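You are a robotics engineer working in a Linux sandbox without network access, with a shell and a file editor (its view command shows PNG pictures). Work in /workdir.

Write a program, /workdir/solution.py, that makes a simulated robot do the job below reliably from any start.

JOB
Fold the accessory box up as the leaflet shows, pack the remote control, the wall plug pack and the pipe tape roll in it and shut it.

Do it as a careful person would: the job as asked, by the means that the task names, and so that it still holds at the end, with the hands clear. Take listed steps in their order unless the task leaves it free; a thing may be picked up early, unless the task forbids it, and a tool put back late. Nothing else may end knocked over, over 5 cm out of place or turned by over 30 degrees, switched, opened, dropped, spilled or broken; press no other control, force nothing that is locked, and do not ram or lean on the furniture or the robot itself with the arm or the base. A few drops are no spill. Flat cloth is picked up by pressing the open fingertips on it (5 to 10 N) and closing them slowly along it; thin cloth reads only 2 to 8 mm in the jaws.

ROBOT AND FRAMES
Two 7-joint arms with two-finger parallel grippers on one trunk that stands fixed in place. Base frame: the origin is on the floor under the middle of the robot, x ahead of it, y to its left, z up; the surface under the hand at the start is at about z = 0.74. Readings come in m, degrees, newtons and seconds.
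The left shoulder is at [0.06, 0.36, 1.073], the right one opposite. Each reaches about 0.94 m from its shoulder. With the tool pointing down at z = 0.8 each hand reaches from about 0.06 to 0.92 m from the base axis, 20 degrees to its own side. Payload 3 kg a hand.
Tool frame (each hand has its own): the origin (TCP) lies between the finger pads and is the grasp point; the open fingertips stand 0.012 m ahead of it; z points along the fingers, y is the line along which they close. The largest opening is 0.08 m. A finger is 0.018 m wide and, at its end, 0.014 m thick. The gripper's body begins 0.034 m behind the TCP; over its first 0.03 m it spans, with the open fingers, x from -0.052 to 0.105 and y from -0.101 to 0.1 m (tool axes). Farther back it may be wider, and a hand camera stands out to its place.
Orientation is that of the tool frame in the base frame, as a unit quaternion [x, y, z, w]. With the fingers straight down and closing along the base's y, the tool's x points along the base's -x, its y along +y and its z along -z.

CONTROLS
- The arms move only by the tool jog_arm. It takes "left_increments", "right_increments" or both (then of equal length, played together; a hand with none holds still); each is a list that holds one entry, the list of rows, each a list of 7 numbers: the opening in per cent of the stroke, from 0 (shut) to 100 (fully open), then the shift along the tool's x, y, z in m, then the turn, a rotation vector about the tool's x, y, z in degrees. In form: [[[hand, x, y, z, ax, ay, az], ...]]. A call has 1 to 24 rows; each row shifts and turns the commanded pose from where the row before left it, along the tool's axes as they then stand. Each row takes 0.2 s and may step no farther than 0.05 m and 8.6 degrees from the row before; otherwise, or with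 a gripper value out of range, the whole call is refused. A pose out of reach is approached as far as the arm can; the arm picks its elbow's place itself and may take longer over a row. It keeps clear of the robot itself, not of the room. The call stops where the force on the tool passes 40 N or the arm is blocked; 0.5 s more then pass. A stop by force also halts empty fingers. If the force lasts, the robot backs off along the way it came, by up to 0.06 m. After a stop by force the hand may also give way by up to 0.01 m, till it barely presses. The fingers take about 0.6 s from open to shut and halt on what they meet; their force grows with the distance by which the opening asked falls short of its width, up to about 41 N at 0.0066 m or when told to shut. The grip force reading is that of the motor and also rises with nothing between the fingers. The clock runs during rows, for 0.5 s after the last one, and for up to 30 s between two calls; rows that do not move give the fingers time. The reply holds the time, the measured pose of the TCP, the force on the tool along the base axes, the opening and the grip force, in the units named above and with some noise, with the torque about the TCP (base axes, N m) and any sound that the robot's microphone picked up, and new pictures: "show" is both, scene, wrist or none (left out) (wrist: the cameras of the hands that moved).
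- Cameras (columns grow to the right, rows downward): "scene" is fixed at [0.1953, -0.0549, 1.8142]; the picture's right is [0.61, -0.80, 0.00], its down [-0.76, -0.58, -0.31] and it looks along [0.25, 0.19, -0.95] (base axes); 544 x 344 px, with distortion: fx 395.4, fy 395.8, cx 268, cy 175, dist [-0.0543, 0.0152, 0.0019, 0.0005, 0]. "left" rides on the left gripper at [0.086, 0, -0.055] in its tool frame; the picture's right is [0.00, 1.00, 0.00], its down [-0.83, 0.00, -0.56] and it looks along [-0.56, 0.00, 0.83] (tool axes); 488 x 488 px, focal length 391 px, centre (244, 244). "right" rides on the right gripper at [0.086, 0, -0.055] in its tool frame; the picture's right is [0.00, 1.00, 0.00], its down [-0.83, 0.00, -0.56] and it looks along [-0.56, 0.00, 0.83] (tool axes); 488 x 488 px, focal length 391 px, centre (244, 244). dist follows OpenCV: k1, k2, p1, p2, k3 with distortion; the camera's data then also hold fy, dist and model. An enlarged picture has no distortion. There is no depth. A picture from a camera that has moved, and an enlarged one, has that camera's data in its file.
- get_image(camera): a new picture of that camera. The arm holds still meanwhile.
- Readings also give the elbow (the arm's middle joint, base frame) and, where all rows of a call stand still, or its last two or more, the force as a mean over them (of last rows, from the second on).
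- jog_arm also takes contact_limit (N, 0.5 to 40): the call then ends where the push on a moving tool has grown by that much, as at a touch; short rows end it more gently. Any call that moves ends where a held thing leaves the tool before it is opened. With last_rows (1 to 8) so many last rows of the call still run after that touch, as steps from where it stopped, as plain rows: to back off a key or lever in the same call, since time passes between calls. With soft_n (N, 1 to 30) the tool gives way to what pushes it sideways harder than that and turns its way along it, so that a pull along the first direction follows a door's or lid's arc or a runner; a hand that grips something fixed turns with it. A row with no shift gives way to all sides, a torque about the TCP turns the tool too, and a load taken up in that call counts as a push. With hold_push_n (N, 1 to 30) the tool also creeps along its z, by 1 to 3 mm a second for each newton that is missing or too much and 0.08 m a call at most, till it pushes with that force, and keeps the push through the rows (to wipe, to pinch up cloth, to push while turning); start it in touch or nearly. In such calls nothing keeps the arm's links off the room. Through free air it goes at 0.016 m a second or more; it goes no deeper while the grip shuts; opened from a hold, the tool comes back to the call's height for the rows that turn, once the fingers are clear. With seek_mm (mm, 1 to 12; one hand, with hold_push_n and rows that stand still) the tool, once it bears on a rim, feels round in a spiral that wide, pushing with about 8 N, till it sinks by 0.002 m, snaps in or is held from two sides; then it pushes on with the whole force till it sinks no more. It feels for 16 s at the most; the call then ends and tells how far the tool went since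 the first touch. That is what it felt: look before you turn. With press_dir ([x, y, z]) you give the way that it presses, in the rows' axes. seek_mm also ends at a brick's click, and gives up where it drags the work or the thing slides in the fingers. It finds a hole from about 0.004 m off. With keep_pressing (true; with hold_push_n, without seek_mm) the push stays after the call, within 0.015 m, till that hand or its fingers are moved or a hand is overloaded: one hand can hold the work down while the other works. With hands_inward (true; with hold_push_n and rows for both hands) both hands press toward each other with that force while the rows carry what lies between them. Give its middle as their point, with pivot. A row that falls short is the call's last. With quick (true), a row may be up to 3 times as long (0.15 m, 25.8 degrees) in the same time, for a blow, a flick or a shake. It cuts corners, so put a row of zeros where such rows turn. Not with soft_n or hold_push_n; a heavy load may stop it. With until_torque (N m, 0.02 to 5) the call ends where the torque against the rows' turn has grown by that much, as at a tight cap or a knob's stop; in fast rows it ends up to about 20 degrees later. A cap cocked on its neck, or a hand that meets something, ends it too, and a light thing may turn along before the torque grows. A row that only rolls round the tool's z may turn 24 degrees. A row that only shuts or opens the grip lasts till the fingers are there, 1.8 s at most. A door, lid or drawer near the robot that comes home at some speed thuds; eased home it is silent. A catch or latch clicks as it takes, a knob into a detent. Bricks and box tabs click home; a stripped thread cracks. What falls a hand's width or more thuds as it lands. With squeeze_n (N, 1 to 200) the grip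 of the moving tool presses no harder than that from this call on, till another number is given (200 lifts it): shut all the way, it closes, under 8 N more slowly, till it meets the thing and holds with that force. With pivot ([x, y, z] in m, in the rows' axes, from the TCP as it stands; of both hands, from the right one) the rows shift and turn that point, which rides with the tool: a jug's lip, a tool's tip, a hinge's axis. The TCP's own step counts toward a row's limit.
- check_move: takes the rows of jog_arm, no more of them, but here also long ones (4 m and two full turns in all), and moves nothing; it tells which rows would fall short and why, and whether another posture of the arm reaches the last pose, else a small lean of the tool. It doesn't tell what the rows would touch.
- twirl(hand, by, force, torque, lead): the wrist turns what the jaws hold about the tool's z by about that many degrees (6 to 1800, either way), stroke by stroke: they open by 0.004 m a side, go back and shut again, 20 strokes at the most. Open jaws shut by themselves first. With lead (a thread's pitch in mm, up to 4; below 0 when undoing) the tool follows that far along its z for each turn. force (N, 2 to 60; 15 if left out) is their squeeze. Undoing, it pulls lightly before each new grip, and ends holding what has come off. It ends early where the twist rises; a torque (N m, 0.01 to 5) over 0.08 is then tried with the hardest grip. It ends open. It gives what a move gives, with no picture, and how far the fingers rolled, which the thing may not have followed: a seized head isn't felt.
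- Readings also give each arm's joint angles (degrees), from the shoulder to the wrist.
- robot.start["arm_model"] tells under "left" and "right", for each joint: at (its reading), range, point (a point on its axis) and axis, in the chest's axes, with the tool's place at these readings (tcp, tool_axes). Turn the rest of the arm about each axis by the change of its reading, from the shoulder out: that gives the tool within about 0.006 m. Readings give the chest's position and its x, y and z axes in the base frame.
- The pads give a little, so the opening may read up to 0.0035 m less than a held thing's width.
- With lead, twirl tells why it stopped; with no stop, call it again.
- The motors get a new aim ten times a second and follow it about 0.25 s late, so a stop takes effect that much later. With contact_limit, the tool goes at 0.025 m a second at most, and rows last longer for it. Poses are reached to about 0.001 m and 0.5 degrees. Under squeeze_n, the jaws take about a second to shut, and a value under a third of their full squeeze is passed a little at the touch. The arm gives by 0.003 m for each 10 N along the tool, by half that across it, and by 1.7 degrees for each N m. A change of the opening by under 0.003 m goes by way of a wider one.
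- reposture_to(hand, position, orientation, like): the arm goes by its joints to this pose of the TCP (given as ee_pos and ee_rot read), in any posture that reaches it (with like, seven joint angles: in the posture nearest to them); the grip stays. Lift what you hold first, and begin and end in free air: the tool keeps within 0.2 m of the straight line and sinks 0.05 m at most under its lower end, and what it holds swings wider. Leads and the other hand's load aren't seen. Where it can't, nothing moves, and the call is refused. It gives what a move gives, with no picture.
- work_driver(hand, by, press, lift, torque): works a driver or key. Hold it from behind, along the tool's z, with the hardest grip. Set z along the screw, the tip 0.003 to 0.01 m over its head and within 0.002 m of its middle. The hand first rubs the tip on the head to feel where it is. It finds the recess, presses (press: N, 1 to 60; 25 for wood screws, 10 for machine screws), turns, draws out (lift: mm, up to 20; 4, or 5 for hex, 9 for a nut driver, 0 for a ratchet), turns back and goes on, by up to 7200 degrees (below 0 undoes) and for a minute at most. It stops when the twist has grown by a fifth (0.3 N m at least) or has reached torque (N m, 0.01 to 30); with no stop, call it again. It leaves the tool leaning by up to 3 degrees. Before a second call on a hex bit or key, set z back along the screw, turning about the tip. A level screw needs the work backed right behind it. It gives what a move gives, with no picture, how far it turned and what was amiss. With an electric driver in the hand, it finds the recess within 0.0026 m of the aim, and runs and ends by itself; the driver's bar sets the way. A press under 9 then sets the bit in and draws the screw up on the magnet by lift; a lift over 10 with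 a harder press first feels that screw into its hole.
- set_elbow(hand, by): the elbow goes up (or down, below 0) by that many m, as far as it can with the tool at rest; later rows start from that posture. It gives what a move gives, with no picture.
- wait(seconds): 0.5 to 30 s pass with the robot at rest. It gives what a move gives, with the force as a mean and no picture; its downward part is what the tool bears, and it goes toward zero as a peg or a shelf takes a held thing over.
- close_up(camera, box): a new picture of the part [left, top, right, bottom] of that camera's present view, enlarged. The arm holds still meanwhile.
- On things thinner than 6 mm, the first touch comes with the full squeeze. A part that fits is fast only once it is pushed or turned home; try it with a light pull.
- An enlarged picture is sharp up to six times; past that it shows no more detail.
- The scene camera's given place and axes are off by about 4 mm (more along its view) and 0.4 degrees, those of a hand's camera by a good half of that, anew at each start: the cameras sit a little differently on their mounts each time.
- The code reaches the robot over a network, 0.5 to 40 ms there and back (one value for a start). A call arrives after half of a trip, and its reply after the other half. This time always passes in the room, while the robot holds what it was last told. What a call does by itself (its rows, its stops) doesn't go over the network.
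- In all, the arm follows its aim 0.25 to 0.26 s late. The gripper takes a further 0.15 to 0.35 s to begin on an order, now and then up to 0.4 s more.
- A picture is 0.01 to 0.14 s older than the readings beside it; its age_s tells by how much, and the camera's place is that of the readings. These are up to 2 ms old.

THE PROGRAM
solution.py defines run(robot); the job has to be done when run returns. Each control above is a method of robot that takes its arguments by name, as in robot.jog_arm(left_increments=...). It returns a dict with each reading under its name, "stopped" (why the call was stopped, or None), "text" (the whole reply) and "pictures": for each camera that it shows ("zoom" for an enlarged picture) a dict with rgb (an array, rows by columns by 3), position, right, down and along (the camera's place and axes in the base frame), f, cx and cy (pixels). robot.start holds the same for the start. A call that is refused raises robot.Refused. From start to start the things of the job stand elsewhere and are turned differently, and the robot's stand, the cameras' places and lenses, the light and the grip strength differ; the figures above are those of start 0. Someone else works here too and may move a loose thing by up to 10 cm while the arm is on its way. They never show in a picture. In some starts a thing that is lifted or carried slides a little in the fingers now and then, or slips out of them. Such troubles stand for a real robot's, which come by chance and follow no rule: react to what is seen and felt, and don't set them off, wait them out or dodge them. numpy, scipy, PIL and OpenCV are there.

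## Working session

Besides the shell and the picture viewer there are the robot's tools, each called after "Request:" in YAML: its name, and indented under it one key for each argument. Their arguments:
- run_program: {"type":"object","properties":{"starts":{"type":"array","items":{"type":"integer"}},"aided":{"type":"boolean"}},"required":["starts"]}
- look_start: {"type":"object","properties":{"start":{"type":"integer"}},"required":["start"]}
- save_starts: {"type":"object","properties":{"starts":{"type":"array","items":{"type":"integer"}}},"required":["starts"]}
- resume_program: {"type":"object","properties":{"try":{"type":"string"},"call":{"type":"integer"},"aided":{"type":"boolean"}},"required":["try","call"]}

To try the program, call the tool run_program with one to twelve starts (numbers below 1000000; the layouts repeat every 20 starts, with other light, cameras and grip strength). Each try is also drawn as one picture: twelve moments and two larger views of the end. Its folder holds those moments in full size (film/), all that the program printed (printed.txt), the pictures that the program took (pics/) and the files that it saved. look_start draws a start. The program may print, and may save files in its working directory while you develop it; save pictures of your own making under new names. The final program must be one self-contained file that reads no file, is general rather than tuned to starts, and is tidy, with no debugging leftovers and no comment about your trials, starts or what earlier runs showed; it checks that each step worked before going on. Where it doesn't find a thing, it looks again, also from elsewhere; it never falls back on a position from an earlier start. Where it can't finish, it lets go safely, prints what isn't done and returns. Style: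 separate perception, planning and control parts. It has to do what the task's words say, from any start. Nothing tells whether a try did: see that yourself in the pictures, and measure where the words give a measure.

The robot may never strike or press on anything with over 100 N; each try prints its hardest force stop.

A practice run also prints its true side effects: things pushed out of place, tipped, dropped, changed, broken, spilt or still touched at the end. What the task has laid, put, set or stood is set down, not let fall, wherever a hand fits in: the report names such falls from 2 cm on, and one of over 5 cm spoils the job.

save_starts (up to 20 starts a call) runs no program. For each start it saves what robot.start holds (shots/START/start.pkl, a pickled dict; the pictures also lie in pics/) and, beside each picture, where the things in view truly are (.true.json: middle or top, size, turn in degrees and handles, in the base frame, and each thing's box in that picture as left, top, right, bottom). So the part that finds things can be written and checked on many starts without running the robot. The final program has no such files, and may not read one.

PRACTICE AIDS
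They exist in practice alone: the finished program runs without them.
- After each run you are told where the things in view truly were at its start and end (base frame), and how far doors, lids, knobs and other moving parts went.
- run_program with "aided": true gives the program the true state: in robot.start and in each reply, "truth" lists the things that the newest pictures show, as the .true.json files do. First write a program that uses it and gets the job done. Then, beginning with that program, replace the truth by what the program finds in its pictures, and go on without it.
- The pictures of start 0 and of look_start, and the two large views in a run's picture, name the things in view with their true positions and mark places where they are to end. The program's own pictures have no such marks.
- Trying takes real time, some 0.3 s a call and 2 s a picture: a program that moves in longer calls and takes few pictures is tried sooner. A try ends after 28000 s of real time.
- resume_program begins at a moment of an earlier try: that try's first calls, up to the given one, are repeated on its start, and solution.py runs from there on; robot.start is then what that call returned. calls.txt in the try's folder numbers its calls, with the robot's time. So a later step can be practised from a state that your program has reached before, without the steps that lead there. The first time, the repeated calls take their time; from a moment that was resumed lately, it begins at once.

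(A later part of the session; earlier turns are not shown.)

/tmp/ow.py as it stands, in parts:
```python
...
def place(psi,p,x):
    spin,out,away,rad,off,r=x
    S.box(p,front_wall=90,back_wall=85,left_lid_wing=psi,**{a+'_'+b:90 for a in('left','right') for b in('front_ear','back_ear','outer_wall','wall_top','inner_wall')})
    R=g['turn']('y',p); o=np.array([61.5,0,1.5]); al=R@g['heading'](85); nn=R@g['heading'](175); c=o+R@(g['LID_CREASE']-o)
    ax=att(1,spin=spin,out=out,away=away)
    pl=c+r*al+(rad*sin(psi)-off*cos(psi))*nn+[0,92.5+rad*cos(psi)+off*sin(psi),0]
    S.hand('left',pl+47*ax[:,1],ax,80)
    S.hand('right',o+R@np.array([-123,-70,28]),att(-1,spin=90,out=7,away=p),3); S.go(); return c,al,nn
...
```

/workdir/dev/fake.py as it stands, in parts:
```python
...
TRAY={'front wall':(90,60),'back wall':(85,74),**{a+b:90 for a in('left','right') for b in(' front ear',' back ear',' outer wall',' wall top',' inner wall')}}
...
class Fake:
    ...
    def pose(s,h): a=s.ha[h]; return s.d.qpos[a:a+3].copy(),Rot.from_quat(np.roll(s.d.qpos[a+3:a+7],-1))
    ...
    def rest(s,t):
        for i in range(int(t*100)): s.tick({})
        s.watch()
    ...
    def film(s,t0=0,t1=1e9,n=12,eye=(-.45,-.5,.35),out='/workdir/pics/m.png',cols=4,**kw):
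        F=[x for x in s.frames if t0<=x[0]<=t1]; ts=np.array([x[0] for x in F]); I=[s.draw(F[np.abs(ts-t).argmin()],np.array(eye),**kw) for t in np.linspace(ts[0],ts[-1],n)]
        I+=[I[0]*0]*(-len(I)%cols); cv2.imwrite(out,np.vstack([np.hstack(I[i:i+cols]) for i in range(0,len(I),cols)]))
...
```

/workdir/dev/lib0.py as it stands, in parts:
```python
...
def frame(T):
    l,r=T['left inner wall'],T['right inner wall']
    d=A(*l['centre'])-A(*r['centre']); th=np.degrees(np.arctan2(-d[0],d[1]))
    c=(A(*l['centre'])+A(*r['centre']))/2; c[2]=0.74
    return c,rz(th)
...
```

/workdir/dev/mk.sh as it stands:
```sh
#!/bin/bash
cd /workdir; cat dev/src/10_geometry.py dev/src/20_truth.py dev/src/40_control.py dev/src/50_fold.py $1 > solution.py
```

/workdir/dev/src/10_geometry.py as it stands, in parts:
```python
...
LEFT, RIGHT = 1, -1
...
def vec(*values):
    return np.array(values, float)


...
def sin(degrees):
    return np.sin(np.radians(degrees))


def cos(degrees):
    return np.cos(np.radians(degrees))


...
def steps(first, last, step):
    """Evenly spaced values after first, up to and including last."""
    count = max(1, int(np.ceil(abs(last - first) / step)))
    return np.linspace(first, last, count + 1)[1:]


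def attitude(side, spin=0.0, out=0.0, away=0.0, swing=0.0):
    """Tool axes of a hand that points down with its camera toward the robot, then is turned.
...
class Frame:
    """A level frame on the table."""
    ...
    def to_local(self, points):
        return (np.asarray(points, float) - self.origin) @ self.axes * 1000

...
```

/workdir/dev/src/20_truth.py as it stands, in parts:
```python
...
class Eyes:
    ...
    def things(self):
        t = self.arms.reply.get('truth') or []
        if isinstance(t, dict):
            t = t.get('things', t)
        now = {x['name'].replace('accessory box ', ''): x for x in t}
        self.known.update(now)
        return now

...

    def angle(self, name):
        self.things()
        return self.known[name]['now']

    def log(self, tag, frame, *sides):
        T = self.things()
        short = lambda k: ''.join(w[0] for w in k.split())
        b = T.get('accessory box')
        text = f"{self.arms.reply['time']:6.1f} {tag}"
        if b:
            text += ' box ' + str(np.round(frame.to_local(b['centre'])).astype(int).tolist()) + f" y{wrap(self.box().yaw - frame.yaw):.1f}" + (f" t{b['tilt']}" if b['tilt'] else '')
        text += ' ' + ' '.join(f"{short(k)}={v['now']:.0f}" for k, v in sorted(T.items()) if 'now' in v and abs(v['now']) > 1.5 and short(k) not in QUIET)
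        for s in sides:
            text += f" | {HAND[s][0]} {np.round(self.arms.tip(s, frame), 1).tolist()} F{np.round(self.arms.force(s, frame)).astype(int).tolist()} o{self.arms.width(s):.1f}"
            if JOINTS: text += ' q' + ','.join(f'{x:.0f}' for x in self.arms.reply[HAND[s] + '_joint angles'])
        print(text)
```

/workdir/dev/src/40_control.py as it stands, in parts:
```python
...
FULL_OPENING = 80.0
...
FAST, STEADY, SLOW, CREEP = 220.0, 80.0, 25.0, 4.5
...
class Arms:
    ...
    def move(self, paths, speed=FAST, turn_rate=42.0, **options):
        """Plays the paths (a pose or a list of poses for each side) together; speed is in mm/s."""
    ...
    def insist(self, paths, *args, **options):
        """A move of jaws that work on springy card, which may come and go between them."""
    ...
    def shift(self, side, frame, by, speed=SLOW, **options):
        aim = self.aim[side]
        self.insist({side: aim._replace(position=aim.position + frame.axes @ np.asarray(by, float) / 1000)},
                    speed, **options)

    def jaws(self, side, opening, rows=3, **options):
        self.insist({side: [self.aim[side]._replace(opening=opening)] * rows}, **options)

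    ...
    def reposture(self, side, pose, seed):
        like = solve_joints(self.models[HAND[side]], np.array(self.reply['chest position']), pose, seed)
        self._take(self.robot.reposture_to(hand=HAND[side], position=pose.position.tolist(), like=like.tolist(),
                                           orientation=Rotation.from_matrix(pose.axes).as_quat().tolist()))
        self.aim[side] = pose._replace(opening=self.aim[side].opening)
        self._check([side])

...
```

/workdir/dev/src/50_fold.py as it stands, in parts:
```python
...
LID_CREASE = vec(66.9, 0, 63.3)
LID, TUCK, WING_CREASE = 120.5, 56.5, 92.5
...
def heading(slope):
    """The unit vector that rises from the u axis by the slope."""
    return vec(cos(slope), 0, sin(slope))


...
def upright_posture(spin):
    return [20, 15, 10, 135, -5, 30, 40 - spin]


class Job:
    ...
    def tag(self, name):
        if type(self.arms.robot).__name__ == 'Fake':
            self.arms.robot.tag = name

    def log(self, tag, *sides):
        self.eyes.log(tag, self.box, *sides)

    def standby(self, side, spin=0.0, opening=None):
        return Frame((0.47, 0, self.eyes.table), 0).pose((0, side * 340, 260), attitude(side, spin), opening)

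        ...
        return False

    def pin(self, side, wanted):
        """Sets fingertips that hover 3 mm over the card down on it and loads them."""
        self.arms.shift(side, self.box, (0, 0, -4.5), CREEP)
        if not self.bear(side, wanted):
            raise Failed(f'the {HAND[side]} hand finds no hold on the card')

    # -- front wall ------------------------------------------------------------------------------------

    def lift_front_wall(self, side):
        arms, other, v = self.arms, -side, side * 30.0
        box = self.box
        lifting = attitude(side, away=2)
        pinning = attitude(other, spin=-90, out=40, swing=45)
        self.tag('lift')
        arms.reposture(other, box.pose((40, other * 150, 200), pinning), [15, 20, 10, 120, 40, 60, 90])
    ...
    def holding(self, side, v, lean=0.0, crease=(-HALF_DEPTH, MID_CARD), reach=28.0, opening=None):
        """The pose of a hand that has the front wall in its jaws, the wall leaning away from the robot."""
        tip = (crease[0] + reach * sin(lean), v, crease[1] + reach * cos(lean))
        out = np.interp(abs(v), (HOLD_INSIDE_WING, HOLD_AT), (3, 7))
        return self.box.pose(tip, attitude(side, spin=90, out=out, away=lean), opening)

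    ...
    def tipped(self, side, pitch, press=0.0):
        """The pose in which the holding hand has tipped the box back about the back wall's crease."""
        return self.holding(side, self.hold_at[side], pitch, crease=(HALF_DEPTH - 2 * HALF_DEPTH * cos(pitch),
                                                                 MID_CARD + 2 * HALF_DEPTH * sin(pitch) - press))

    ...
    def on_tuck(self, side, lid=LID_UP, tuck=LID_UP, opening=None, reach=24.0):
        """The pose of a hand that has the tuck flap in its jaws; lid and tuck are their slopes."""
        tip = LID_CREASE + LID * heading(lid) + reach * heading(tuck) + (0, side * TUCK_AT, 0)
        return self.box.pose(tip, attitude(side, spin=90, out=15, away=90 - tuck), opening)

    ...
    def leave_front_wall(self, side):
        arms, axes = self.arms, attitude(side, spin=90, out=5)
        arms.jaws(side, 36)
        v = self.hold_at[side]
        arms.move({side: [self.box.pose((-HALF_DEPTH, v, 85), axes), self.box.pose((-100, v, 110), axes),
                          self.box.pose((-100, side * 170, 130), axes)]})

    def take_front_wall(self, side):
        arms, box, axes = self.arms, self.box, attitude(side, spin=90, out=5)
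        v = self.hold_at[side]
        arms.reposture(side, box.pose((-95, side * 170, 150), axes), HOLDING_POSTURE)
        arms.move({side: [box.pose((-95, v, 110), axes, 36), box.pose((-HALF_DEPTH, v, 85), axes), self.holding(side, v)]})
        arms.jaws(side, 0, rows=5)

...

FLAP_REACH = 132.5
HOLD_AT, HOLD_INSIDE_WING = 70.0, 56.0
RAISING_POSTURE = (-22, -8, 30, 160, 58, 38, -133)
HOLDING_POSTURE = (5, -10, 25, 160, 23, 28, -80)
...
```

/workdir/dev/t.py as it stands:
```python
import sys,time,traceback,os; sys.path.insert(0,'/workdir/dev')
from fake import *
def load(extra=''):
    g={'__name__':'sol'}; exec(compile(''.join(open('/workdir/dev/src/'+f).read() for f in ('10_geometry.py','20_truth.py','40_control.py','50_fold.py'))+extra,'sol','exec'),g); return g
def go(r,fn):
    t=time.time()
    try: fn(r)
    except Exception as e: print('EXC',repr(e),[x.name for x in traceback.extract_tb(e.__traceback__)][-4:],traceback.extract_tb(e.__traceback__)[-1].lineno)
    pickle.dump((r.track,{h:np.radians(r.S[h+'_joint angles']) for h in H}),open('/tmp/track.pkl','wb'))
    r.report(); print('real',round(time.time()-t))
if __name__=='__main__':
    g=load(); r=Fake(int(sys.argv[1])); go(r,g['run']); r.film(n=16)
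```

```bash
cd /workdir; cat runs/037_start1/printed.txt | sed -e 's/ q[-0-9,]*//g' -e 's/ riw=100//; s/ rwt=79//' | cut -c1-220 | head -22; ls runs/037_start1/pics; tail -3 runs/037_start1/calls.txt
```

```text
 285.4 squeezed False box [1, 0, 1] y0.0 bw=85 fw=89 lfe=90 liw=108 low=90 rfe=90 row=90 rwt=80 | l [0.1, 99.7, 27.5] F[-1, 0, 8] o9.5
 294.3 rolled box [0, 0, 3] y0.0 t1 bw=85 fw=89 lfe=90 liw=98 low=90 lwt=81 rfe=90 row=90 rwt=80 | r [-60.7, -70.1, 28.5] F[0, 0, 0] o2.6
 302.3 wing 30 box [0, 0, 5] y0.0 t1 bw=87 fw=89 liw=98 llw=14 lwt=81 l=6 | l [103.8, 163.0, 110.8] F[2, 2, 0] o80.1 | r [-61.2, -70.0, 28.7] F[-1, -2, -1] o2.8
 303.6 wing 60 box [1, 0, 8] y0.0 t3 bw=87 fw=89 liw=98 llw=47 lwt=81 | l [74.6, 164.8, 109.3] F[1, 2, 0] o80.1 | r [-59.7, -70.3, 34.4] F[-1, -1, 0] o2.8
 305.0 wing 90 box [1, -1, 14] y0.0 t9 bw=87 fw=89 liw=98 llw=79 lwt=81 | l [59.9, 153.0, 117.4] F[0, 2, 0] o80.1 | r [-57.1, -70.2, 45.5] F[0, -2, -1] o2.7
 306.5 wing 130 box [4, -1, 17] y-1.2 t13 bw=87 fw=88 liw=98 llw=124 lwt=81 | l [63.5, 124.9, 127.0] F[0, 3, 0] o80.1 | r [-53.2, -69.6, 53.4] F[0, -2, -1] o2.7
 307.9 wing 160 box [5, -2, 17] y-1.8 t14 fw=88 liw=98 llw=164 lwt=81 l=-4 | l [81.7, 103.5, 123.5] F[-2, 2, 0] o80.1 | r [-52.5, -70.4, 54.4] F[2, -1, 1] o2.7
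 309.1 wing 180.0 box [5, -2, 17] y-2.4 t14 fw=88 liw=98 llw=172 lwt=81 l=-11 | l [100.8, 97.8, 114.2] F[-2, 2, 3] o80.1 | r [-52.6, -70.0, 55.2] F[1, -1, 2] o2.7
 314.7 left it box [0, 0, 3] y0.0 t1 bw=84 fw=88 liw=98 llw=96 lwt=81 | r [-61.6, -69.7, 28.6] F[0, 0, 0] o2.6
 322.3 both box [0, 0, 3] y0.0 t2 bw=84 fw=88 liw=98 llw=92 lwt=81 | l [-61.6, 56.6, 29.5] F[0, 0, 0] o2.7 | r [-61.6, -69.7, 29.0] F[0, 0, 1] o2.6
 325.8 swapped box [0, 0, 3] y0.0 t2 bw=84 fw=88 liw=98 llw=92 lwt=81 | l [-61.5, 56.3, 29.7] F[-1, 0, 1] o2.7
 332.1 wing 30 box [0, 0, 4] y0.0 t2 bw=87 fw=88 liw=98 llw=84 lwt=81 l=7 rlw=14 | r [104.5, -163.2, 110.1] F[1, -2, 0] o79.3 | l [-61.8, 56.7, 29.5] F[-1, 2, 0] o2.7
 333.4 wing 60 box [1, -2, 7] y0.6 t4 bw=87 fw=88 liw=98 llw=84 lwt=81 l=4 rlw=49 | r [74.9, -164.6, 110.1] F[1, -2, 0] o79.4 | l [-60.6, 55.1, 34.8] F[-1, 2, 0] o2.7
 335.0 wing 90 box [2, -1, 13] y0.6 t9 bw=87 fw=88 liw=98 llw=84 lwt=81 l=2 rlw=80 | r [60.7, -153.4, 117.5] F[0, -2, -1] o79.4 | l [-56.8, 55.3, 45.3] F[0, 1, 1] o2.7
 336.5 wing 130 box [4, 1, 17] y1.2 t13 bw=87 fw=88 liw=98 llw=84 lwt=81 rlw=126 | r [63.0, -123.1, 128.5] F[0, -2, -1] o79.3 | l [-53.2, 56.4, 54.1] F[1, 2, 1] o2.7
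 337.9 wing 160 box [4, 1, 17] y1.8 t14 bw=87 fw=88 liw=98 lwt=81 l=-4 rlw=168 | r [82.3, -104.2, 122.8] F[0, -2, 1] o79.4 | l [-53.1, 56.6, 54.5] F[1, 2, 1] o2.7
 339.0 wing 180.0 box [4, 2, 16] y2.4 t14 bw=84 fw=88 liw=98 lwt=81 l=-11 rlw=172 | r [99.6, -97.8, 114.1] F[-2, -2, 3] o79.3 | l [-53.0, 56.5, 55.1] F[2, 2, 3] o2.7
 344.6 left it box [0, -1, 4] y0.0 t2 bw=84 fw=88 liw=98 llw=84 lwt=81 rlw=96 | l [-61.5, 55.6, 29.9] F[-1, 0, 2] o2.7
 352.2 on tuck box [0, -1, 4] y0.0 t2 bw=84 fw=88 llw=84 rlw=96 tf=-2 | r [95.7, -45.2, 205.3] F[0, -1, 0] o2.6 | l [-61.5, 55.5, 30.2] F[-1, 0, 0] o2.7
 353.6 lid 55 box [1, -1, 4] y0.6 t2 bw=84 fw=87 llw=84 l=-23 rlw=96 tf=22 | r [140.2, -45.1, 188.6] F[0, 2, 8] o2.6 | l [-60.9, 55.3, 30.4] F[0, -1, 4] o2.7
 356.1 lid 25 box [0, -1, 4] y0.0 t2 bw=84 fw=87 llw=84 l=-55 rlw=96 tf=59 | r [179.4, -45.7, 141.4] F[2, -1, 5] o2.4 | l [-61.6, 55.8, 30.0] F[-2, 1, 2] o2.7
 358.0 lid -8.0 box [-1, -1, 4] y0.0 t2 bw=84 fw=88 llw=84 l=-89 rlw=96 tf=99 | r [187.5, -46.8, 72.3] F[6, -1, 2] o2.4 | l [-62.5, 55.8, 29.8] F[-4, 2, 1] o2.9
176_left.json
176_left.png
176_scene.json
176_scene.png
190_left.json
190_left.png
190_scene.json
190_scene.png
208_right.json
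208_right.png
208_scene.json
208_scene.png
222_left.json
222_left.png
222_right.json
222_right.png
222_scene.json
222_scene.png
179 369.7 s jog_arm
180 371.6 s jog_arm
181 374.5 s jog_arm
```

View /workdir/runs/037_start1/film.png

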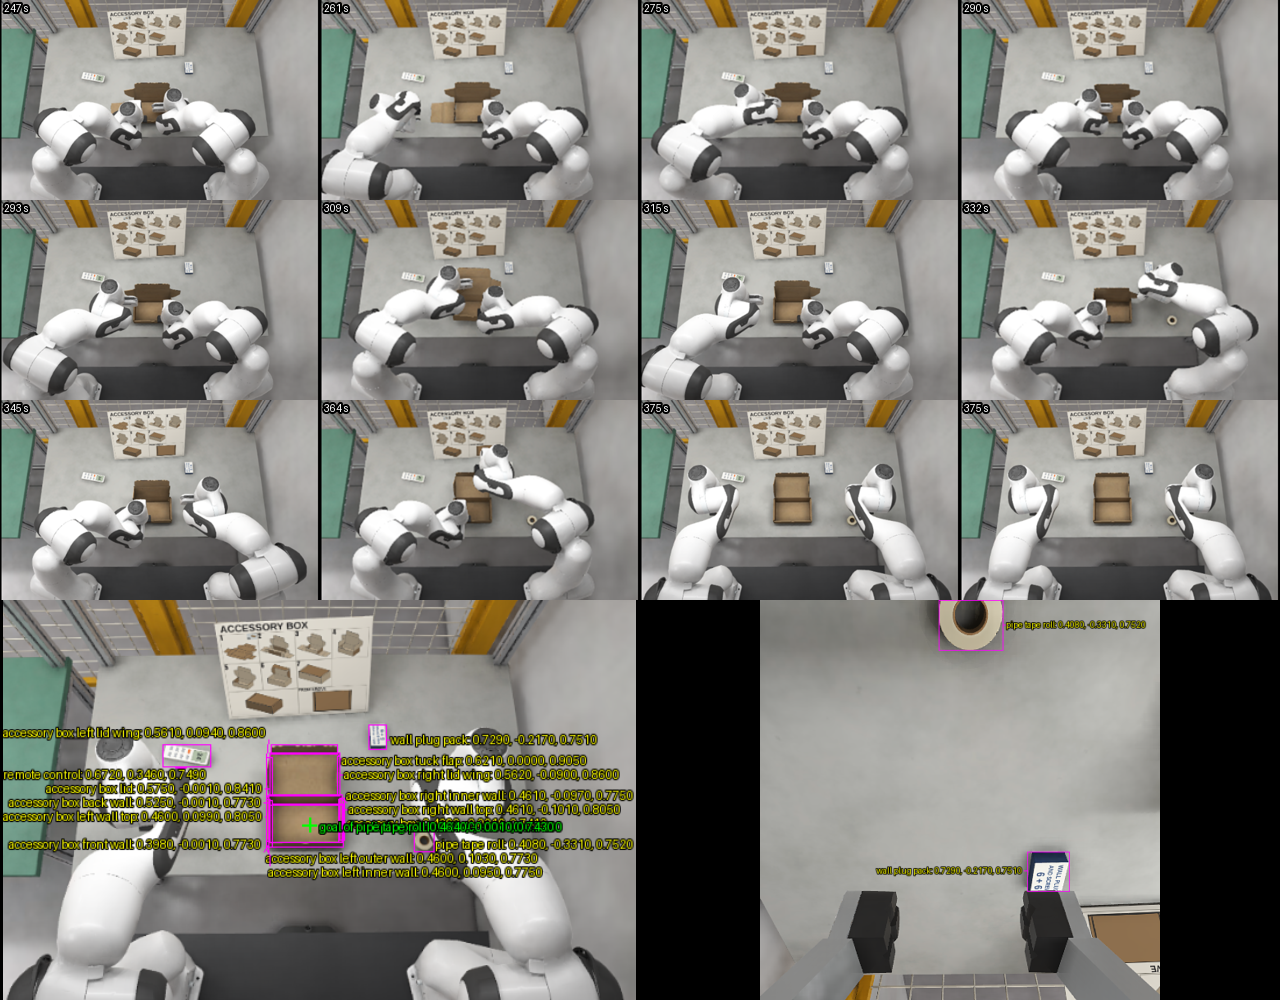

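```bash
cd /workdir/dev
python - <<'E'
s=open('src/50_fold.py').read()
b=s.index("FLAP_REACH = 132.5")
s=s[:b].rstrip('\n')+'''

    # -- packing ---------------------------------------------------------------------------------------

    def pack(self, side, name):
        arms, box = self.arms, self.box
        kind = ITEMS[name]
        self.tag('pack ' + name)
        spot = self.eyes.item(name)
        low = kind.spin - 105
        spin = low + (side * (90 - spot.yaw) - low) % 180
        axes = attitude(side, spin)
        level = Frame(spot.origin, 0)
        arms.reposture(side, level.pose((0, 0, 120), axes), upright_posture(spin))
        arms.move({side: level.pose((0, 0, 45), axes, FULL_OPENING)})
        arms.move({side: level.pose((0, 0, kind.height - kind.bite), axes)}, STEADY)
        arms.jaws(side, 0, rows=5)
        self.log('picked', side)
        arms.move({side: level.pose((0, 0, 45), axes)}, STEADY)
        u, v, w = kind.place
        over = attitude(side, kind.spin, away=kind.lean)
        arms.move({side: [box.pose((-30, side * 200, 100), over), box.pose((u - 15, v * 0.8, 100), over)]}, FAST * 0.7)
        arms.move({side: [box.pose((u, v * 0.8, 80), over), box.pose((u, v * 0.8, 48), over), box.pose((u, v, 42), over),
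                          box.pose((u, v, w), over)]}, 50)
        self.log('down', side)
        arms.jaws(side, kind.width + 5)
        arms.move({side: [box.pose((u, v, 45), over), box.pose((u - 5, v * 0.8, 90), over), box.pose((-30, side * 200, 130), over)]}, STEADY * 1.5)
        self.log('packed', side)

    def shake_down(self, side, pitch=40.0):
        """Tips the box so that the remote control slides to the back wall."""
        self.tag('shake')
        self.take_front_wall(side)
        self.arms.move({side: [self.tipped(side, a) for a in steps(0, pitch, 8)]}, 60)
        self.log('tipped', side)
        self.arms.move({side: [self.tipped(side, a) for a in steps(pitch, 0, 8)]}, 60)
        self.leave_front_wall(side)
        self.log('level', side)

    # -- shutting --------------------------------------------------------------------------------------

    def over_ridge(self, side, slope, opening=FULL_OPENING):
        """The pose of a hand that has the tuck flap between its jaws and its far finger behind the lid."""
        keys = (30, 50, 65, 80, 95, 110, 125, 140, 150, 162)
        edge = (LID_CREASE + LID * heading(slope)
                + (np.interp(slope, keys, (6, 3, 2, 2, 3, 9, 17, 30, 47, 55)), 0,
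                   np.interp(slope, keys, (14, 8, -5, -22, -31, -24, -22, -23, -25, -16))))
        lean = np.interp(slope, (140, 150, 162), (0, -3, -12))
        axes = attitude(side, spin=90, away=lean)
        return self.box.pose(edge - opening / 2 * heading(-lean), axes, opening)

    def shut_lid(self, side):
        arms, box = self.arms, self.box
        self.tag('shut')
        start = self.over_ridge(side, 26)
        above = start._replace(position=start.position + (0, 0, 0.065))
        arms.reposture(side, above._replace(position=above.position + box.axes[:, 1] * side * 0.1), HOLDING_POSTURE)
        arms.move({side: [above, start]})
        for a, b in ((26, 65), (65, 95), (95, 125), (125, 148)):
            arms.move({side: [self.over_ridge(side, x) for x in steps(a, b, 5)]}, 50)
            self.log(f'lid {b}', side)
        for gap in (70, 62, 56):
            arms.insist({side: [self.over_ridge(side, 148, gap)] * 2}, 15)
            self.log(f'pinch {gap}', side)
        for a, gap in ((152, 58), (156, 61), (162, 64)):
            arms.insist({side: self.over_ridge(side, a, gap)}, 20)
            self.log(f'lid {a}', side)
        arms.jaws(side, FULL_OPENING)
        arms.shift(side, box, (0, 0, 50), STEADY)
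        self.log('let go', side)
        axes = attitude(side, spin=90)
        arms.move({side: box.pose((-25, 0, 150), axes, 0)})
        arms.move({side: box.pose((-25, 0, 70), axes)}, 40)
        self.log('70', side)
        arms.move({side: box.pose((-25, 0, 63), axes)}, CREEP)
        arms.rest(4)
        self.log('63', side)
        arms.move({side: box.pose((-25, 0, 130), axes)}, STEADY)
        self.log('shut', side)


Item = namedtuple('Item', 'side width length height bite spin lean place')
ITEMS = {'remote control': Item(LEFT, 44, 135, 18, 9, 90, -8, (0, 0, 29)),
         'wall plug pack': Item(RIGHT, 70, 45, 22, 11, 0, 0, (-20, -28, 24)),
         'pipe tape roll': Item(RIGHT, 50, 50, 25, 10, 0, 0, (-20, 39, 28))}
'''+s[b:]
open('src/50_fold.py','w').write(s)
s=open('src/20_truth.py').read()
s=s.replace("    def angle(self, name):","""    def item(self, name):
        self.things()
        t = self.known[name]
        return Frame([*t['centre'][:2], self.table], t['yaw'] if 'roll' not in name else 90)

    def angle(self, name):""")
s=s.replace("        for s in sides:","""        for k in ('remote control', 'wall plug pack', 'pipe tape roll'):
            if k in T and np.abs(frame.to_local(T[k]['centre'])).max() < 150:
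                text += f" {short(k)}{np.round(frame.to_local(T[k]['centre'])).astype(int).tolist()}y{T[k]['yaw']:.0f}"
        for s in sides:""")
open('src/20_truth.py','w').write(s)
E
cat > /tmp/p.py <<'E'
import sys; sys.path.insert(0,'/workdir/dev')
from t import *
g=load('''
QUIET=('lbe','lfe','liw','low','lwt','rbe','rfe','riw','row','rwt')
def part(robot):
    job=Job(robot); job.box=job.eyes.box(); arms=job.arms
    job.hold_at={LEFT:56,RIGHT:-56}
    arms.reposture(RIGHT, job.standby(RIGHT), upright_posture(0))
    job.pack(LEFT,'remote control')
    job.shake_down(LEFT)
    arms.move({LEFT:job.standby(LEFT)})
    job.pack(RIGHT,'wall plug pack')
    job.pack(RIGHT,'pipe tape roll')
    job.shut_lid(RIGHT)
''')
r=Fake(1,mu=float(sys.argv[3]),pose=(.46,0,0),edge=.25,folds={**TRAY,'front wall':(88,70),'lid':-47,'tuck flap':56,'left lid wing':95,'right lid wing':95}); go(r,g['part']); r.film(t0=float(sys.argv[1]),t1=float(sys.argv[2]),n=12,eye=(-.15,.6,.12))
E
python /tmp/p.py 60 90 .55 | cut -c1-230
```

```text
   7.6 picked box [-2, 0, 1] y-0.0 bw=83 fw=83 llw=95 l=-47 rlw=95 tf=56 | l [212.0, 346.0, 9.0] F[0, 0, 0] o43.8 q-1,40,2,111,-3,29,-98
  15.2 down box [-2, 0, 1] y-0.0 bw=83 fw=83 llw=95 l=-47 rlw=95 tf=56 rc[0, 0, 29]y180 | l [-0.0, 0.0, 28.6] F[0, 0, -1] o43.8 q39,28,2,131,-23,15,-28
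  19.2 packed box [-2, 0, 1] y-0.0 bw=83 fw=83 llw=95 l=-48 rlw=95 tf=56 rc[1, 0, 12]y180 | l [-30.0, 200.0, 130.0] F[0, 0, 0] o49.0 q23,-4,0,160,-11,17,-57
  26.1 tipped box [14, 1, 41] y0.0 t40 bw=83 fw=90 llw=95 l=-49 rlw=95 tf=56 rc[50, 0, 24]y-180 | l [-14.4, 55.9, 102.0] F[1, 0, 0] o2.3 q-6,36,39,113,2,71,-57
  31.6 level box [0, 1, 1] y-0.1 bw=83 fw=83 llw=95 l=-49 rlw=95 tf=56 rc[38, 0, 12]y180 | l [-100.0, 170.0, 130.0] F[0, 0, 0] o36.0 q-5,-13,42,165,31,26,-82
EXC Refused('no posture') ['part', 'pack', 'reposture', 'reposture_to'] 153
               gap 0.269 bulge bulge lim 25 r4 low 0.327 ll7 side 0.48  
pack remote control gap 0.191 l6b hand lim 13 l4 low 0.095 ll7 side 0.48  left body/front wall 2@15; left body/lid 4@15
shake          gap 0.228 bulge hand lim 9 l4 low 0.115 ll7 side 0.48  left body/front wall 11@22
TOUCH 0.0 ('', 'leaflet', 'wall plug pack')
calls 19 time 34 hardest 1
real 7Traceback (most recent call last):
  File "/tmp/p.py", line 16, in <module>
    r=Fake(1,mu=float(sys.argv[3]),pose=(.46,0,0),edge=.25,folds={**TRAY,'front wall':(88,70),'lid':-47,'tuck flap':56,'left lid wing':95,'right lid wing':95}); go(r,g['part']); r.film(t0=float(sys.argv[1]),t1=float(sys.argv[2]),n=12,eye=(-.15,.6,.12))
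                                                                                                                                                                                  ~~~~~~^^^^^^^^^^^^^^^^^^^^^^^^^^^^^^^^^^^^^^^^^^^^^^^^^^^^^^^^^^^^^^^^^^^^
  File "/workdir/dev/fake.py", line 213, in film
    F=[x for x in s.frames if t0<=x[0]<=t1]; ts=np.array([x[0] for x in F]); I=[s.draw(F[np.abs(ts-t).argmin()],np.array(eye),**kw) for t in np.linspace(ts[0],ts[-1],n)]
                                                                                                                                                         ~~^^^
IndexError: index 0 is out of bounds for axis 0 with size 0
```

```bash
cd /workdir/dev; sed -i 's/edge=.25/edge=.33/' /tmp/p.py; python /tmp/p.py 72 100 .55 | cut -c1-230
```

```text
   7.6 picked box [-2, 0, 1] y0.0 bw=83 fw=83 llw=95 l=-47 rlw=95 tf=56 | l [212.0, 346.0, 9.0] F[0, 0, 0] o43.8 q-1,40,2,111,-3,29,-98
  15.2 down box [-2, 0, 1] y0.0 bw=83 fw=83 llw=95 l=-47 rlw=95 tf=56 rc[0, 0, 29]y180 | l [-0.0, 0.0, 28.6] F[0, 0, -1] o43.8 q39,28,2,131,-23,15,-28
  19.2 packed box [-2, 0, 1] y0.0 bw=83 fw=83 llw=95 l=-47 rlw=95 tf=56 rc[1, 0, 12]y180 | l [-30.0, 200.0, 130.0] F[0, 0, 0] o49.0 q23,-4,0,160,-11,17,-57
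  26.1 tipped box [15, 0, 41] y0.1 t40 bw=83 fw=90 llw=95 l=-49 rlw=95 tf=56 rc[51, 0, 24]y-180 | l [-14.4, 55.9, 102.0] F[1, 0, 0] o2.3 q-6,36,39,113,2,71,-57
  31.6 level box [0, 0, 1] y-0.0 bw=83 fw=83 llw=95 l=-49 rlw=95 tf=56 rc[38, 0, 12]y180 | l [-100.0, 170.0, 130.0] F[0, 0, 0] o36.0 q-5,-13,42,165,31,26,-82
  40.4 picked box [0, 0, 1] y-0.0 bw=83 fw=83 llw=95 l=-49 rlw=95 tf=56 rc[38, 0, 12]y180 | r [269.0, -217.0, 11.0] F[-1, 0, 0] o69.7 q8,49,4,93,-6,39,104
  47.9 down box [0, 0, 1] y-0.0 bw=83 fw=83 llw=95 l=-49 rlw=95 tf=56 rc[38, 0, 12]y180 wpp[-20, -28, 24]y90 | r [-20.0, -28.0, 23.8] F[0, 0, 0] o69.7 q14,29,23,133,-30,22,63
  51.7 packed box [0, 0, 1] y-0.0 bw=83 fw=83 llw=95 l=-49 rlw=95 tf=56 rc[38, 0, 12]y180 wpp[-20, -28, 14]y90 | r [-30.0, -200.0, 130.0] F[0, 0, 0] o75.0 q-11,-4,35,156,4,27,20
  56.3 picked box [0, 0, 1] y-0.0 bw=83 fw=83 llw=95 l=-49 rlw=95 tf=56 rc[38, 0, 12]y180 wpp[-20, -28, 14]y90 | r [-52.0, -331.0, 15.0] F[0, 0, 0] o49.6 q4,16,0,162,-2,2,6
  62.8 down box [0, 0, 1] y-0.0 bw=83 fw=83 llw=95 l=-49 rlw=95 tf=56 rc[38, 0, 12]y180 wpp[-20, -28, 14]y90 ptr[-20, 39, 25]y105 | r [-20.0, 39.0, 27.9] F[0, 0, 0] o49.6 q34,31,11,125,-14,25,56
  67.0 packed box [0, 0, 1] y-0.0 bw=83 fw=83 llw=95 l=-49 rlw=95 tf=56 rc[38, 0, 12]y180 wpp[-20, -28, 14]y90 ptr[-20, 39, 15]y105 | r [-30.0, -200.0, 130.0] F[0, 0, 0] o55.0 q14,-3,10,156,1,27,23
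  72.9 lid 65 box [0, 0, 1] y-0.0 bw=92 fw=83 llw=95 l=-39 rlw=95 tf=85 rc[37, 0, 12]y180 wpp[-20, -28, 14]y90 ptr[-20, 39, 15]y105 | r [81.8, 0.0, 170.4] F[4, 0, 6] o80.2 q9,22,29,116,-15,46,-43
CONTACTS {('table', 'base'): 40, ('back wall', 'left wall top'): 8, ('back wall', 'right wall top'): 8, ('right tip b', 'tuck flap'): 36} {'front wall': 83, 'back wall': 92, 'lid': -21, 'tuck flap': 116, 'left front ear': 90, 'lef
EXC Stopped('force on the right tool passed its limit') ['part', 'shut_lid', 'move', '_check'] 275
               gap 0.269 bulge bulge lim 25 r4 low 0.327 ll7 side 0.48  
pack remote control gap 0.191 l6b hand lim 13 l4 low 0.095 ll7 side 0.48  left body/front wall 2@15; left body/lid 4@15
shake          gap 0.228 bulge hand lim 9 l4 low 0.115 ll7 side 0.48  left body/front wall 11@22
pack wall plug pack gap 0.192 bulge l7 lim 15 r7 low 0.097 rl7 side 0.48  right body/right wall top 4@48; right body/right outer wall 5@48; right body/right inner wall 5@48; right body/right front ear 7@48
pack pipe tape roll gap 0.144 bulge l7 lim 9 r4 low 0.101 rl7 side 0.48  right body/left wall top 8@63; right body/left outer wall 9@63; right body/left inner wall 9@63; right body/left front ear 11@63
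shut           gap 0.156 bulge bulge lim 22 r4 low 0.216 rl7 side 0.48  right body/tuck flap 0@70
TOUCH 70.1 ('shut', 'right body', 'tuck flap')
calls 41 time 75 hardest 40
real 15
```

```bash
cd /workdir/dev; python - <<'E'
s=open('src/50_fold.py').read()
s=s.replace("keys = (30, 50, 65, 80, 95, 110, 125, 140, 150, 162)","keys = (20, 36, 50, 65, 80, 95, 110, 125, 140, 150, 162)")
s=s.replace("(6, 3, 2, 2, 3, 9, 17, 30, 47, 55)","(8, 2, 0, 0, 0, 2, 8, 16, 30, 47, 55)").replace("(14, 8, -5, -22, -31, -24, -22, -23, -25, -16)","(52, 21, 14, 4, -14, -30, -26, -22, -23, -25, -16)")
s=s.replace("start = self.over_ridge(side, 26)","start = self.over_ridge(side, 20)").replace("((26, 65), (65, 95), (95, 125), (125, 148))","((20, 50), (50, 65), (65, 80), (80, 95), (95, 125), (125, 148))")
open('src/50_fold.py','w').write(s)
E
cat > /tmp/s.py <<'E'
import sys; sys.path.insert(0,'/workdir/dev')
from t import *
g=load('''
JOINTS=False
QUIET=('lbe','lfe','liw','low','lwt','rbe','rfe','riw','row','rwt')
def part(robot):
    job=Job(robot); job.box=job.eyes.box(); arms=job.arms
    arms.reposture(LEFT, job.standby(LEFT), upright_posture(0))
    job.shut_lid(RIGHT)
''')
r=Fake(1,mu=float(sys.argv[3]),pose=(.46,0,0),edge=.33,folds={**TRAY,'front wall':(88,70),'lid':-47,'tuck flap':56,'left lid wing':93,'right lid wing':93})
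for k,(u,v,w,y) in {'remote control':(37,0,12,0),'wall plug pack':(-20,-28,14,90),'pipe tape roll':(-20,39,15.5,0)}.items():
    r.d.joint(k).qpos=[.46+u/1e3,v/1e3,.74+w/1e3,np.cos(np.radians(y/2)),0,0,np.sin(np.radians(y/2))]
go(r,g['part']); r.film(t0=float(sys.argv[1]),t1=float(sys.argv[2]),n=12,eye=(-.02,.6,.08))
E
python /tmp/s.py 5 25 .55 | sed -e 's/rc\[.*ptr[^|]*//' | cut -c1-230
```

```text
   6.3 lid 50 box [0, 0, 1] y-0.0 bw=87 fw=82 llw=93 l=-42 rlw=93 tf=63 | r [104.7, 0.0, 170.0] F[1, 0, 1] o80.0
   7.4 lid 65 box [0, 0, 1] y-0.0 bw=92 fw=83 llw=93 l=-37 rlw=93 tf=74 | r [78.9, 0.0, 178.0] F[2, 0, 3] o80.1
   8.9 lid 80 box [0, 0, 1] y-0.0 bw=92 fw=83 llw=93 l=-27 rlw=93 tf=116 | r [50.1, 0.0, 173.0] F[5, 0, 11] o80.2
  10.6 lid 95 box [0, 0, 1] y-0.0 bw=92 fw=83 llw=93 l=-35 rlw=93 tf=135 | r [19.0, 0.0, 155.1] F[1, 0, 4] o80.1
  12.3 lid 125 box [0, 0, 1] y-0.0 bw=83 fw=83 llw=93 l=-47 rlw=93 tf=75 | r [-26.2, 0.0, 140.0] F[0, 0, 0] o80.0
  14.0 lid 148 box [0, 0, 1] y-0.0 bw=83 fw=83 llw=93 l=-47 rlw=93 tf=75 | r [-31.7, 0.0, 100.9] F[0, 0, 0] o80.0
  15.1 pinch 70 box [0, 0, 1] y-0.0 bw=83 fw=83 llw=93 l=-47 rlw=93 tf=75 | r [-26.7, 0.0, 101.1] F[0, 0, 0] o70.0
  16.2 pinch 62 box [0, 0, 1] y-0.0 bw=83 fw=83 llw=93 l=-47 rlw=93 tf=75 | r [-22.7, 0.0, 101.3] F[0, 0, 0] o62.0
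  17.1 pinch 56 box [0, 0, 1] y-0.0 bw=83 fw=83 llw=93 l=-47 rlw=93 tf=75 | r [-19.7, 0.0, 101.4] F[0, 0, 0] o56.0
  18.0 lid 152 box [0, 0, 1] y-0.0 bw=83 fw=83 llw=93 l=-47 rlw=93 tf=75 | r [-20.1, 0.0, 94.1] F[0, 0, 0] o58.0
  18.9 lid 156 box [0, 0, 1] y-0.0 bw=83 fw=83 llw=93 l=-47 rlw=93 tf=75 | r [-22.4, 0.0, 87.8] F[0, 0, 0] o61.0
  20.0 lid 162 box [0, 0, 1] y-0.0 bw=83 fw=83 llw=93 l=-47 rlw=93 tf=75 | r [-24.0, 0.0, 77.9] F[0, 0, 0] o64.0
  22.4 let go box [0, 0, 1] y-0.0 bw=83 fw=83 llw=93 l=-47 rlw=93 tf=75 | r [-24.0, 0.0, 127.9] F[0, 0, 0] o80.0
  25.8 70 box [0, 0, 1] y-0.0 bw=83 fw=83 llw=93 l=-47 rlw=93 tf=75 | r [-25.0, 0.0, 70.0] F[0, 0, 0] o-0.0
  31.9 63 box [0, 0, 1] y-0.0 bw=83 fw=83 llw=93 l=-47 rlw=93 tf=75 | r [-25.0, 0.0, 63.0] F[0, 0, 0] o-0.0
  33.4 shut box [0, 0, 1] y-0.0 bw=83 fw=83 llw=93 l=-47 rlw=93 tf=75 | r [-25.0, 0.0, 130.0] F[0, 0, 0] o-0.0
               gap 0.279 bulge bulge lim 25 l4 low 0.338 ll7 side 0.48  
shut           gap 0.178 bulge l7 lim 25 l4 low 0.149 rl7 side 0.48  
calls 23 time 33 hardest 30
real 8
```

```bash
cd /workdir/dev; python - <<'E'
s=open('src/50_fold.py').read()
a=s.index("    def over_ridge(")
b=s.index("Item = namedtuple")
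s=s[:a]+'''    def behind_lid(self, side, edge, v=0.0, opening=FULL_OPENING, lean=0.0, out=0.0):
        """The pose of a hand, its jaws along u, that has the lower edge of its far pad at the given place."""
        axes = attitude(side, spin=90, out=out, away=lean)
        return self.box.pose(edge + (0, v, 0) - opening / 2 * heading(-lean), axes, opening)

    def bring_lid_forward(self, side):
        """Pushes the wide open lid over by its tuck flap, so that it comes to rest upright."""
        arms, box, other = self.arms, self.box, -side
        self.tag('forward')

        def pushing(slope, up=0.0):
            bend = np.interp(slope, (40, 65, 88, 145), (56, 62, 80, 80))
            edge = LID_CREASE - (2, 0, 0) + LID * heading(slope) + 24 * heading(slope + bend) + 1.5 * heading(slope + bend - 90)
            return self.behind_lid(side, edge + (0, 0, up), side * np.interp(slope, (88, 110), (35, 20)), 30, out=15)
        self.take_front_wall(other)
        start = self.behind_lid(side, vec(192, 0, 157), side * 35, 60, out=15)
        above = start._replace(position=start.position + (0, 0, 0.06))
        arms.reposture(side, above._replace(position=above.position + box.axes[:, 1] * side * 0.1), HOLDING_POSTURE)
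        arms.move({side: [above, start]})
        for a, b in ((33, 50), (50, 65), (65, 88)):
            arms.move({side: [pushing(x) for x in steps(a, b, 5)]}, 50)
            self.log(f'lid {b}', side)
        self.leave_front_wall(other)
        self.log('free', side)
        arms.move({other: self.standby(other, 90)})
        for a, b in ((88, 105), (105, 125), (125, 145)):
            arms.move({side: [pushing(x) for x in steps(a, b, 5)]}, 50)
            self.log(f'lid {b}', side)
        arms.rest(3)
        arms.move({side: [pushing(x) for x in steps(145, 100, 8)] + [pushing(100, 50)]}, STEADY)
        self.log('left it')

    def shut_lid(self, side):
        arms, box = self.arms, self.box
        self.tag('shut')

        def over(slope, opening=FULL_OPENING):
            keys = (85, 95, 110, 125, 140, 150, 162)
            edge = (LID_CREASE + LID * heading(slope) + (np.interp(slope, keys, (4, 4, 8, 16, 30, 47, 55)), 0,
                                                         np.interp(slope, keys, (-8, -12, -18, -20, -23, -25, -16))))
            return self.behind_lid(side, edge, 0, opening, np.interp(slope, (140, 150, 162), (0, -3, -12)))
        start = over(85)
        arms.move({side: [start._replace(position=start.position + (0, 0, 0.055)), start]})
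        for a, b in ((85, 110), (110, 130), (130, 148)):
            arms.move({side: [over(x) for x in steps(a, b, 5)]}, 50)
            self.log(f'lid {b}', side)
        for gap in (70, 62, 56):
            arms.insist({side: [over(148, gap)] * 2}, 15)
            self.log(f'pinch {gap}', side)
        for a, gap in ((152, 58), (156, 61), (162, 64)):
            arms.insist({side: over(a, gap)}, 20)
            self.log(f'lid {a}', side)
        arms.jaws(side, FULL_OPENING)
        arms.shift(side, box, (0, 0, 50), STEADY)
        self.log('let go', side)
        axes = attitude(side, spin=90)
        arms.move({side: box.pose((-25, 0, 150), axes, 0)})
        arms.move({side: box.pose((-25, 0, 70), axes)}, 40)
        self.log('70', side)
        arms.move({side: box.pose((-25, 0, 63), axes)}, CREEP)
        arms.rest(4)
        self.log('63', side)
        arms.move({side: box.pose((-25, 0, 130), axes)}, STEADY)
        self.log('shut', side)


'''+s[b:]
s=s.replace("HOLD_AT, HOLD_INSIDE_WING = 70.0, 56.0","HOLD_AT, HOLD_INSIDE_WING = 70.0, 48.0").replace("(HOLD_INSIDE_WING, HOLD_AT), (3, 7))","(HOLD_INSIDE_WING, HOLD_AT), (2, 7))")
open('src/50_fold.py','w').write(s)
E
sed -i 's/    job.shut_lid(RIGHT)/    job.hold_at={LEFT:48,RIGHT:-48}; job.bring_lid_forward(RIGHT); job.box=job.eyes.box(); job.shut_lid(RIGHT)/' /tmp/s.py
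python /tmp/s.py 28 45 .45 | sed -e 's/rc\[.*ptr[^|]*//' | cut -c1-230
```

```text
  12.7 lid 50 box [0, 1, 1] y0.0 bw=90 fw=90 llw=93 l=-41 rlw=93 tf=56 | r [121.4, -35.0, 178.8] F[0, 0, 0] o30.0
  14.4 lid 65 box [0, 1, 1] y-0.0 bw=92 fw=90 llw=93 l=-28 rlw=93 tf=61 | r [88.1, -35.0, 193.0] F[1, 0, 1] o30.1
  16.9 lid 88 box [0, 1, 1] y-0.0 bw=92 fw=90 llw=93 l=-6 rlw=93 tf=72 | r [32.0, -35.0, 195.7] F[2, 0, 12] o31.7
  19.8 free box [0, 1, 1] y0.0 bw=92 fw=83 llw=93 l=-6 rlw=93 tf=73 | r [31.8, -35.0, 195.4] F[2, 0, 12] o31.5
  22.8 lid 105 box [0, 3, 1] y-0.2 bw=92 fw=83 llw=93 l=10 rlw=93 tf=87 | r [-5.8, -25.2, 183.2] F[-1, -4, 9] o29.9
  24.9 lid 125 box [1, 3, 1] y-0.1 bw=83 fw=83 llw=93 l=43 rlw=93 tf=87 | r [-42.9, -20.8, 155.8] F[-3, -2, 6] o29.7
  27.0 lid 145 box [11, 5, 1] y1.3 bw=87 fw=83 llw=93 l=63 rlw=93 tf=73 | r [-67.7, -20.2, 117.6] F[-2, 0, 2] o29.8
  33.7 left it box [12, 5, 1] y1.5 bw=83 fw=83 llw=93 l=24 rlw=93 tf=61 
  37.1 lid 110 box [0, 0, 1] y0.0 bw=92 fw=83 llw=93 l=34 rlw=93 tf=61 | r [-6.3, -0.0, 158.7] F[0, 0, 0] o80.0
  38.5 lid 130 box [0, 0, 1] y0.0 bw=92 fw=83 llw=93 l=44 rlw=93 tf=62 | r [-29.9, -0.0, 135.0] F[0, 0, 1] o80.0
  39.8 lid 148 box [0, 0, 1] y0.0 bw=92 fw=83 llw=93 l=54 rlw=93 tf=80 | r [-32.4, 0.0, 101.5] F[-1, 0, 1] o80.1
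  40.9 pinch 70 box [5, 0, 1] y-0.0 bw=91 fw=83 llw=93 l=56 rlw=93 tf=82 | r [-27.5, 0.0, 101.9] F[-2, 0, 2] o70.2
  42.0 pinch 62 box [8, 0, 1] y-0.0 bw=90 fw=83 llw=93 l=58 rlw=93 tf=83 | r [-23.6, 0.0, 102.3] F[-2, 0, 2] o62.2
  42.9 pinch 56 box [11, 0, 1] y-0.0 bw=89 fw=83 llw=93 l=61 rlw=93 tf=83 | r [-20.6, -0.0, 102.6] F[-2, 0, 3] o56.3
  43.8 lid 152 box [15, 0, 1] y-0.0 bw=91 fw=83 llw=93 l=64 rlw=93 tf=80 | r [-21.2, 0.0, 95.5] F[-2, 0, 3] o58.2
  44.7 lid 156 box [16, 0, 1] y-0.0 bw=92 fw=83 llw=93 l=67 rlw=93 tf=78 | r [-23.0, 0.0, 88.6] F[-1, 0, 2] o61.1
  45.8 lid 162 box [16, 0, 1] y-0.0 bw=92 fw=83 llw=93 l=72 rlw=93 tf=76 | r [-24.8, 0.0, 79.1] F[-2, 0, 3] o64.2
  48.2 let go box [16, 0, 1] y-0.0 bw=92 fw=83 llw=93 l=49 rlw=93 tf=66 | r [-24.1, 0.0, 128.1] F[0, 0, 0] o80.0
  51.6 70 box [51, 0, 1] y-0.1 bw=92 fw=85 llw=93 l=84 rlw=93 tf=52 | r [-26.4, -0.0, 72.4] F[-3, 0, 5] o-0.0
  57.7 63 box [52, 0, 1] y-0.1 bw=92 fw=92 llw=93 l=87 rlw=93 tf=55 | r [-25.8, 0.0, 64.0] F[-1, 0, 2] o-0.0
  59.2 shut box [52, 0, 1] y-0.1 bw=86 fw=83 llw=93 l=55 rlw=93 tf=55 | r [-25.0, -0.0, 130.0] F[0, 0, 0] o-0.0
               gap 0.279 bulge bulge lim 25 l4 low 0.338 ll7 side 0.48  
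forward        gap 0.03 l7 bulge lim 9 l4 low 0.115 ll7 side 0.48  left body/tuck flap 0@19; right body/tuck flap 5@11
shut           gap 0.145 bulge bulge lim 26 l4 low 0.149 rl7 side 0.48  
calls 35 time 59 hardest 21
real 27
```

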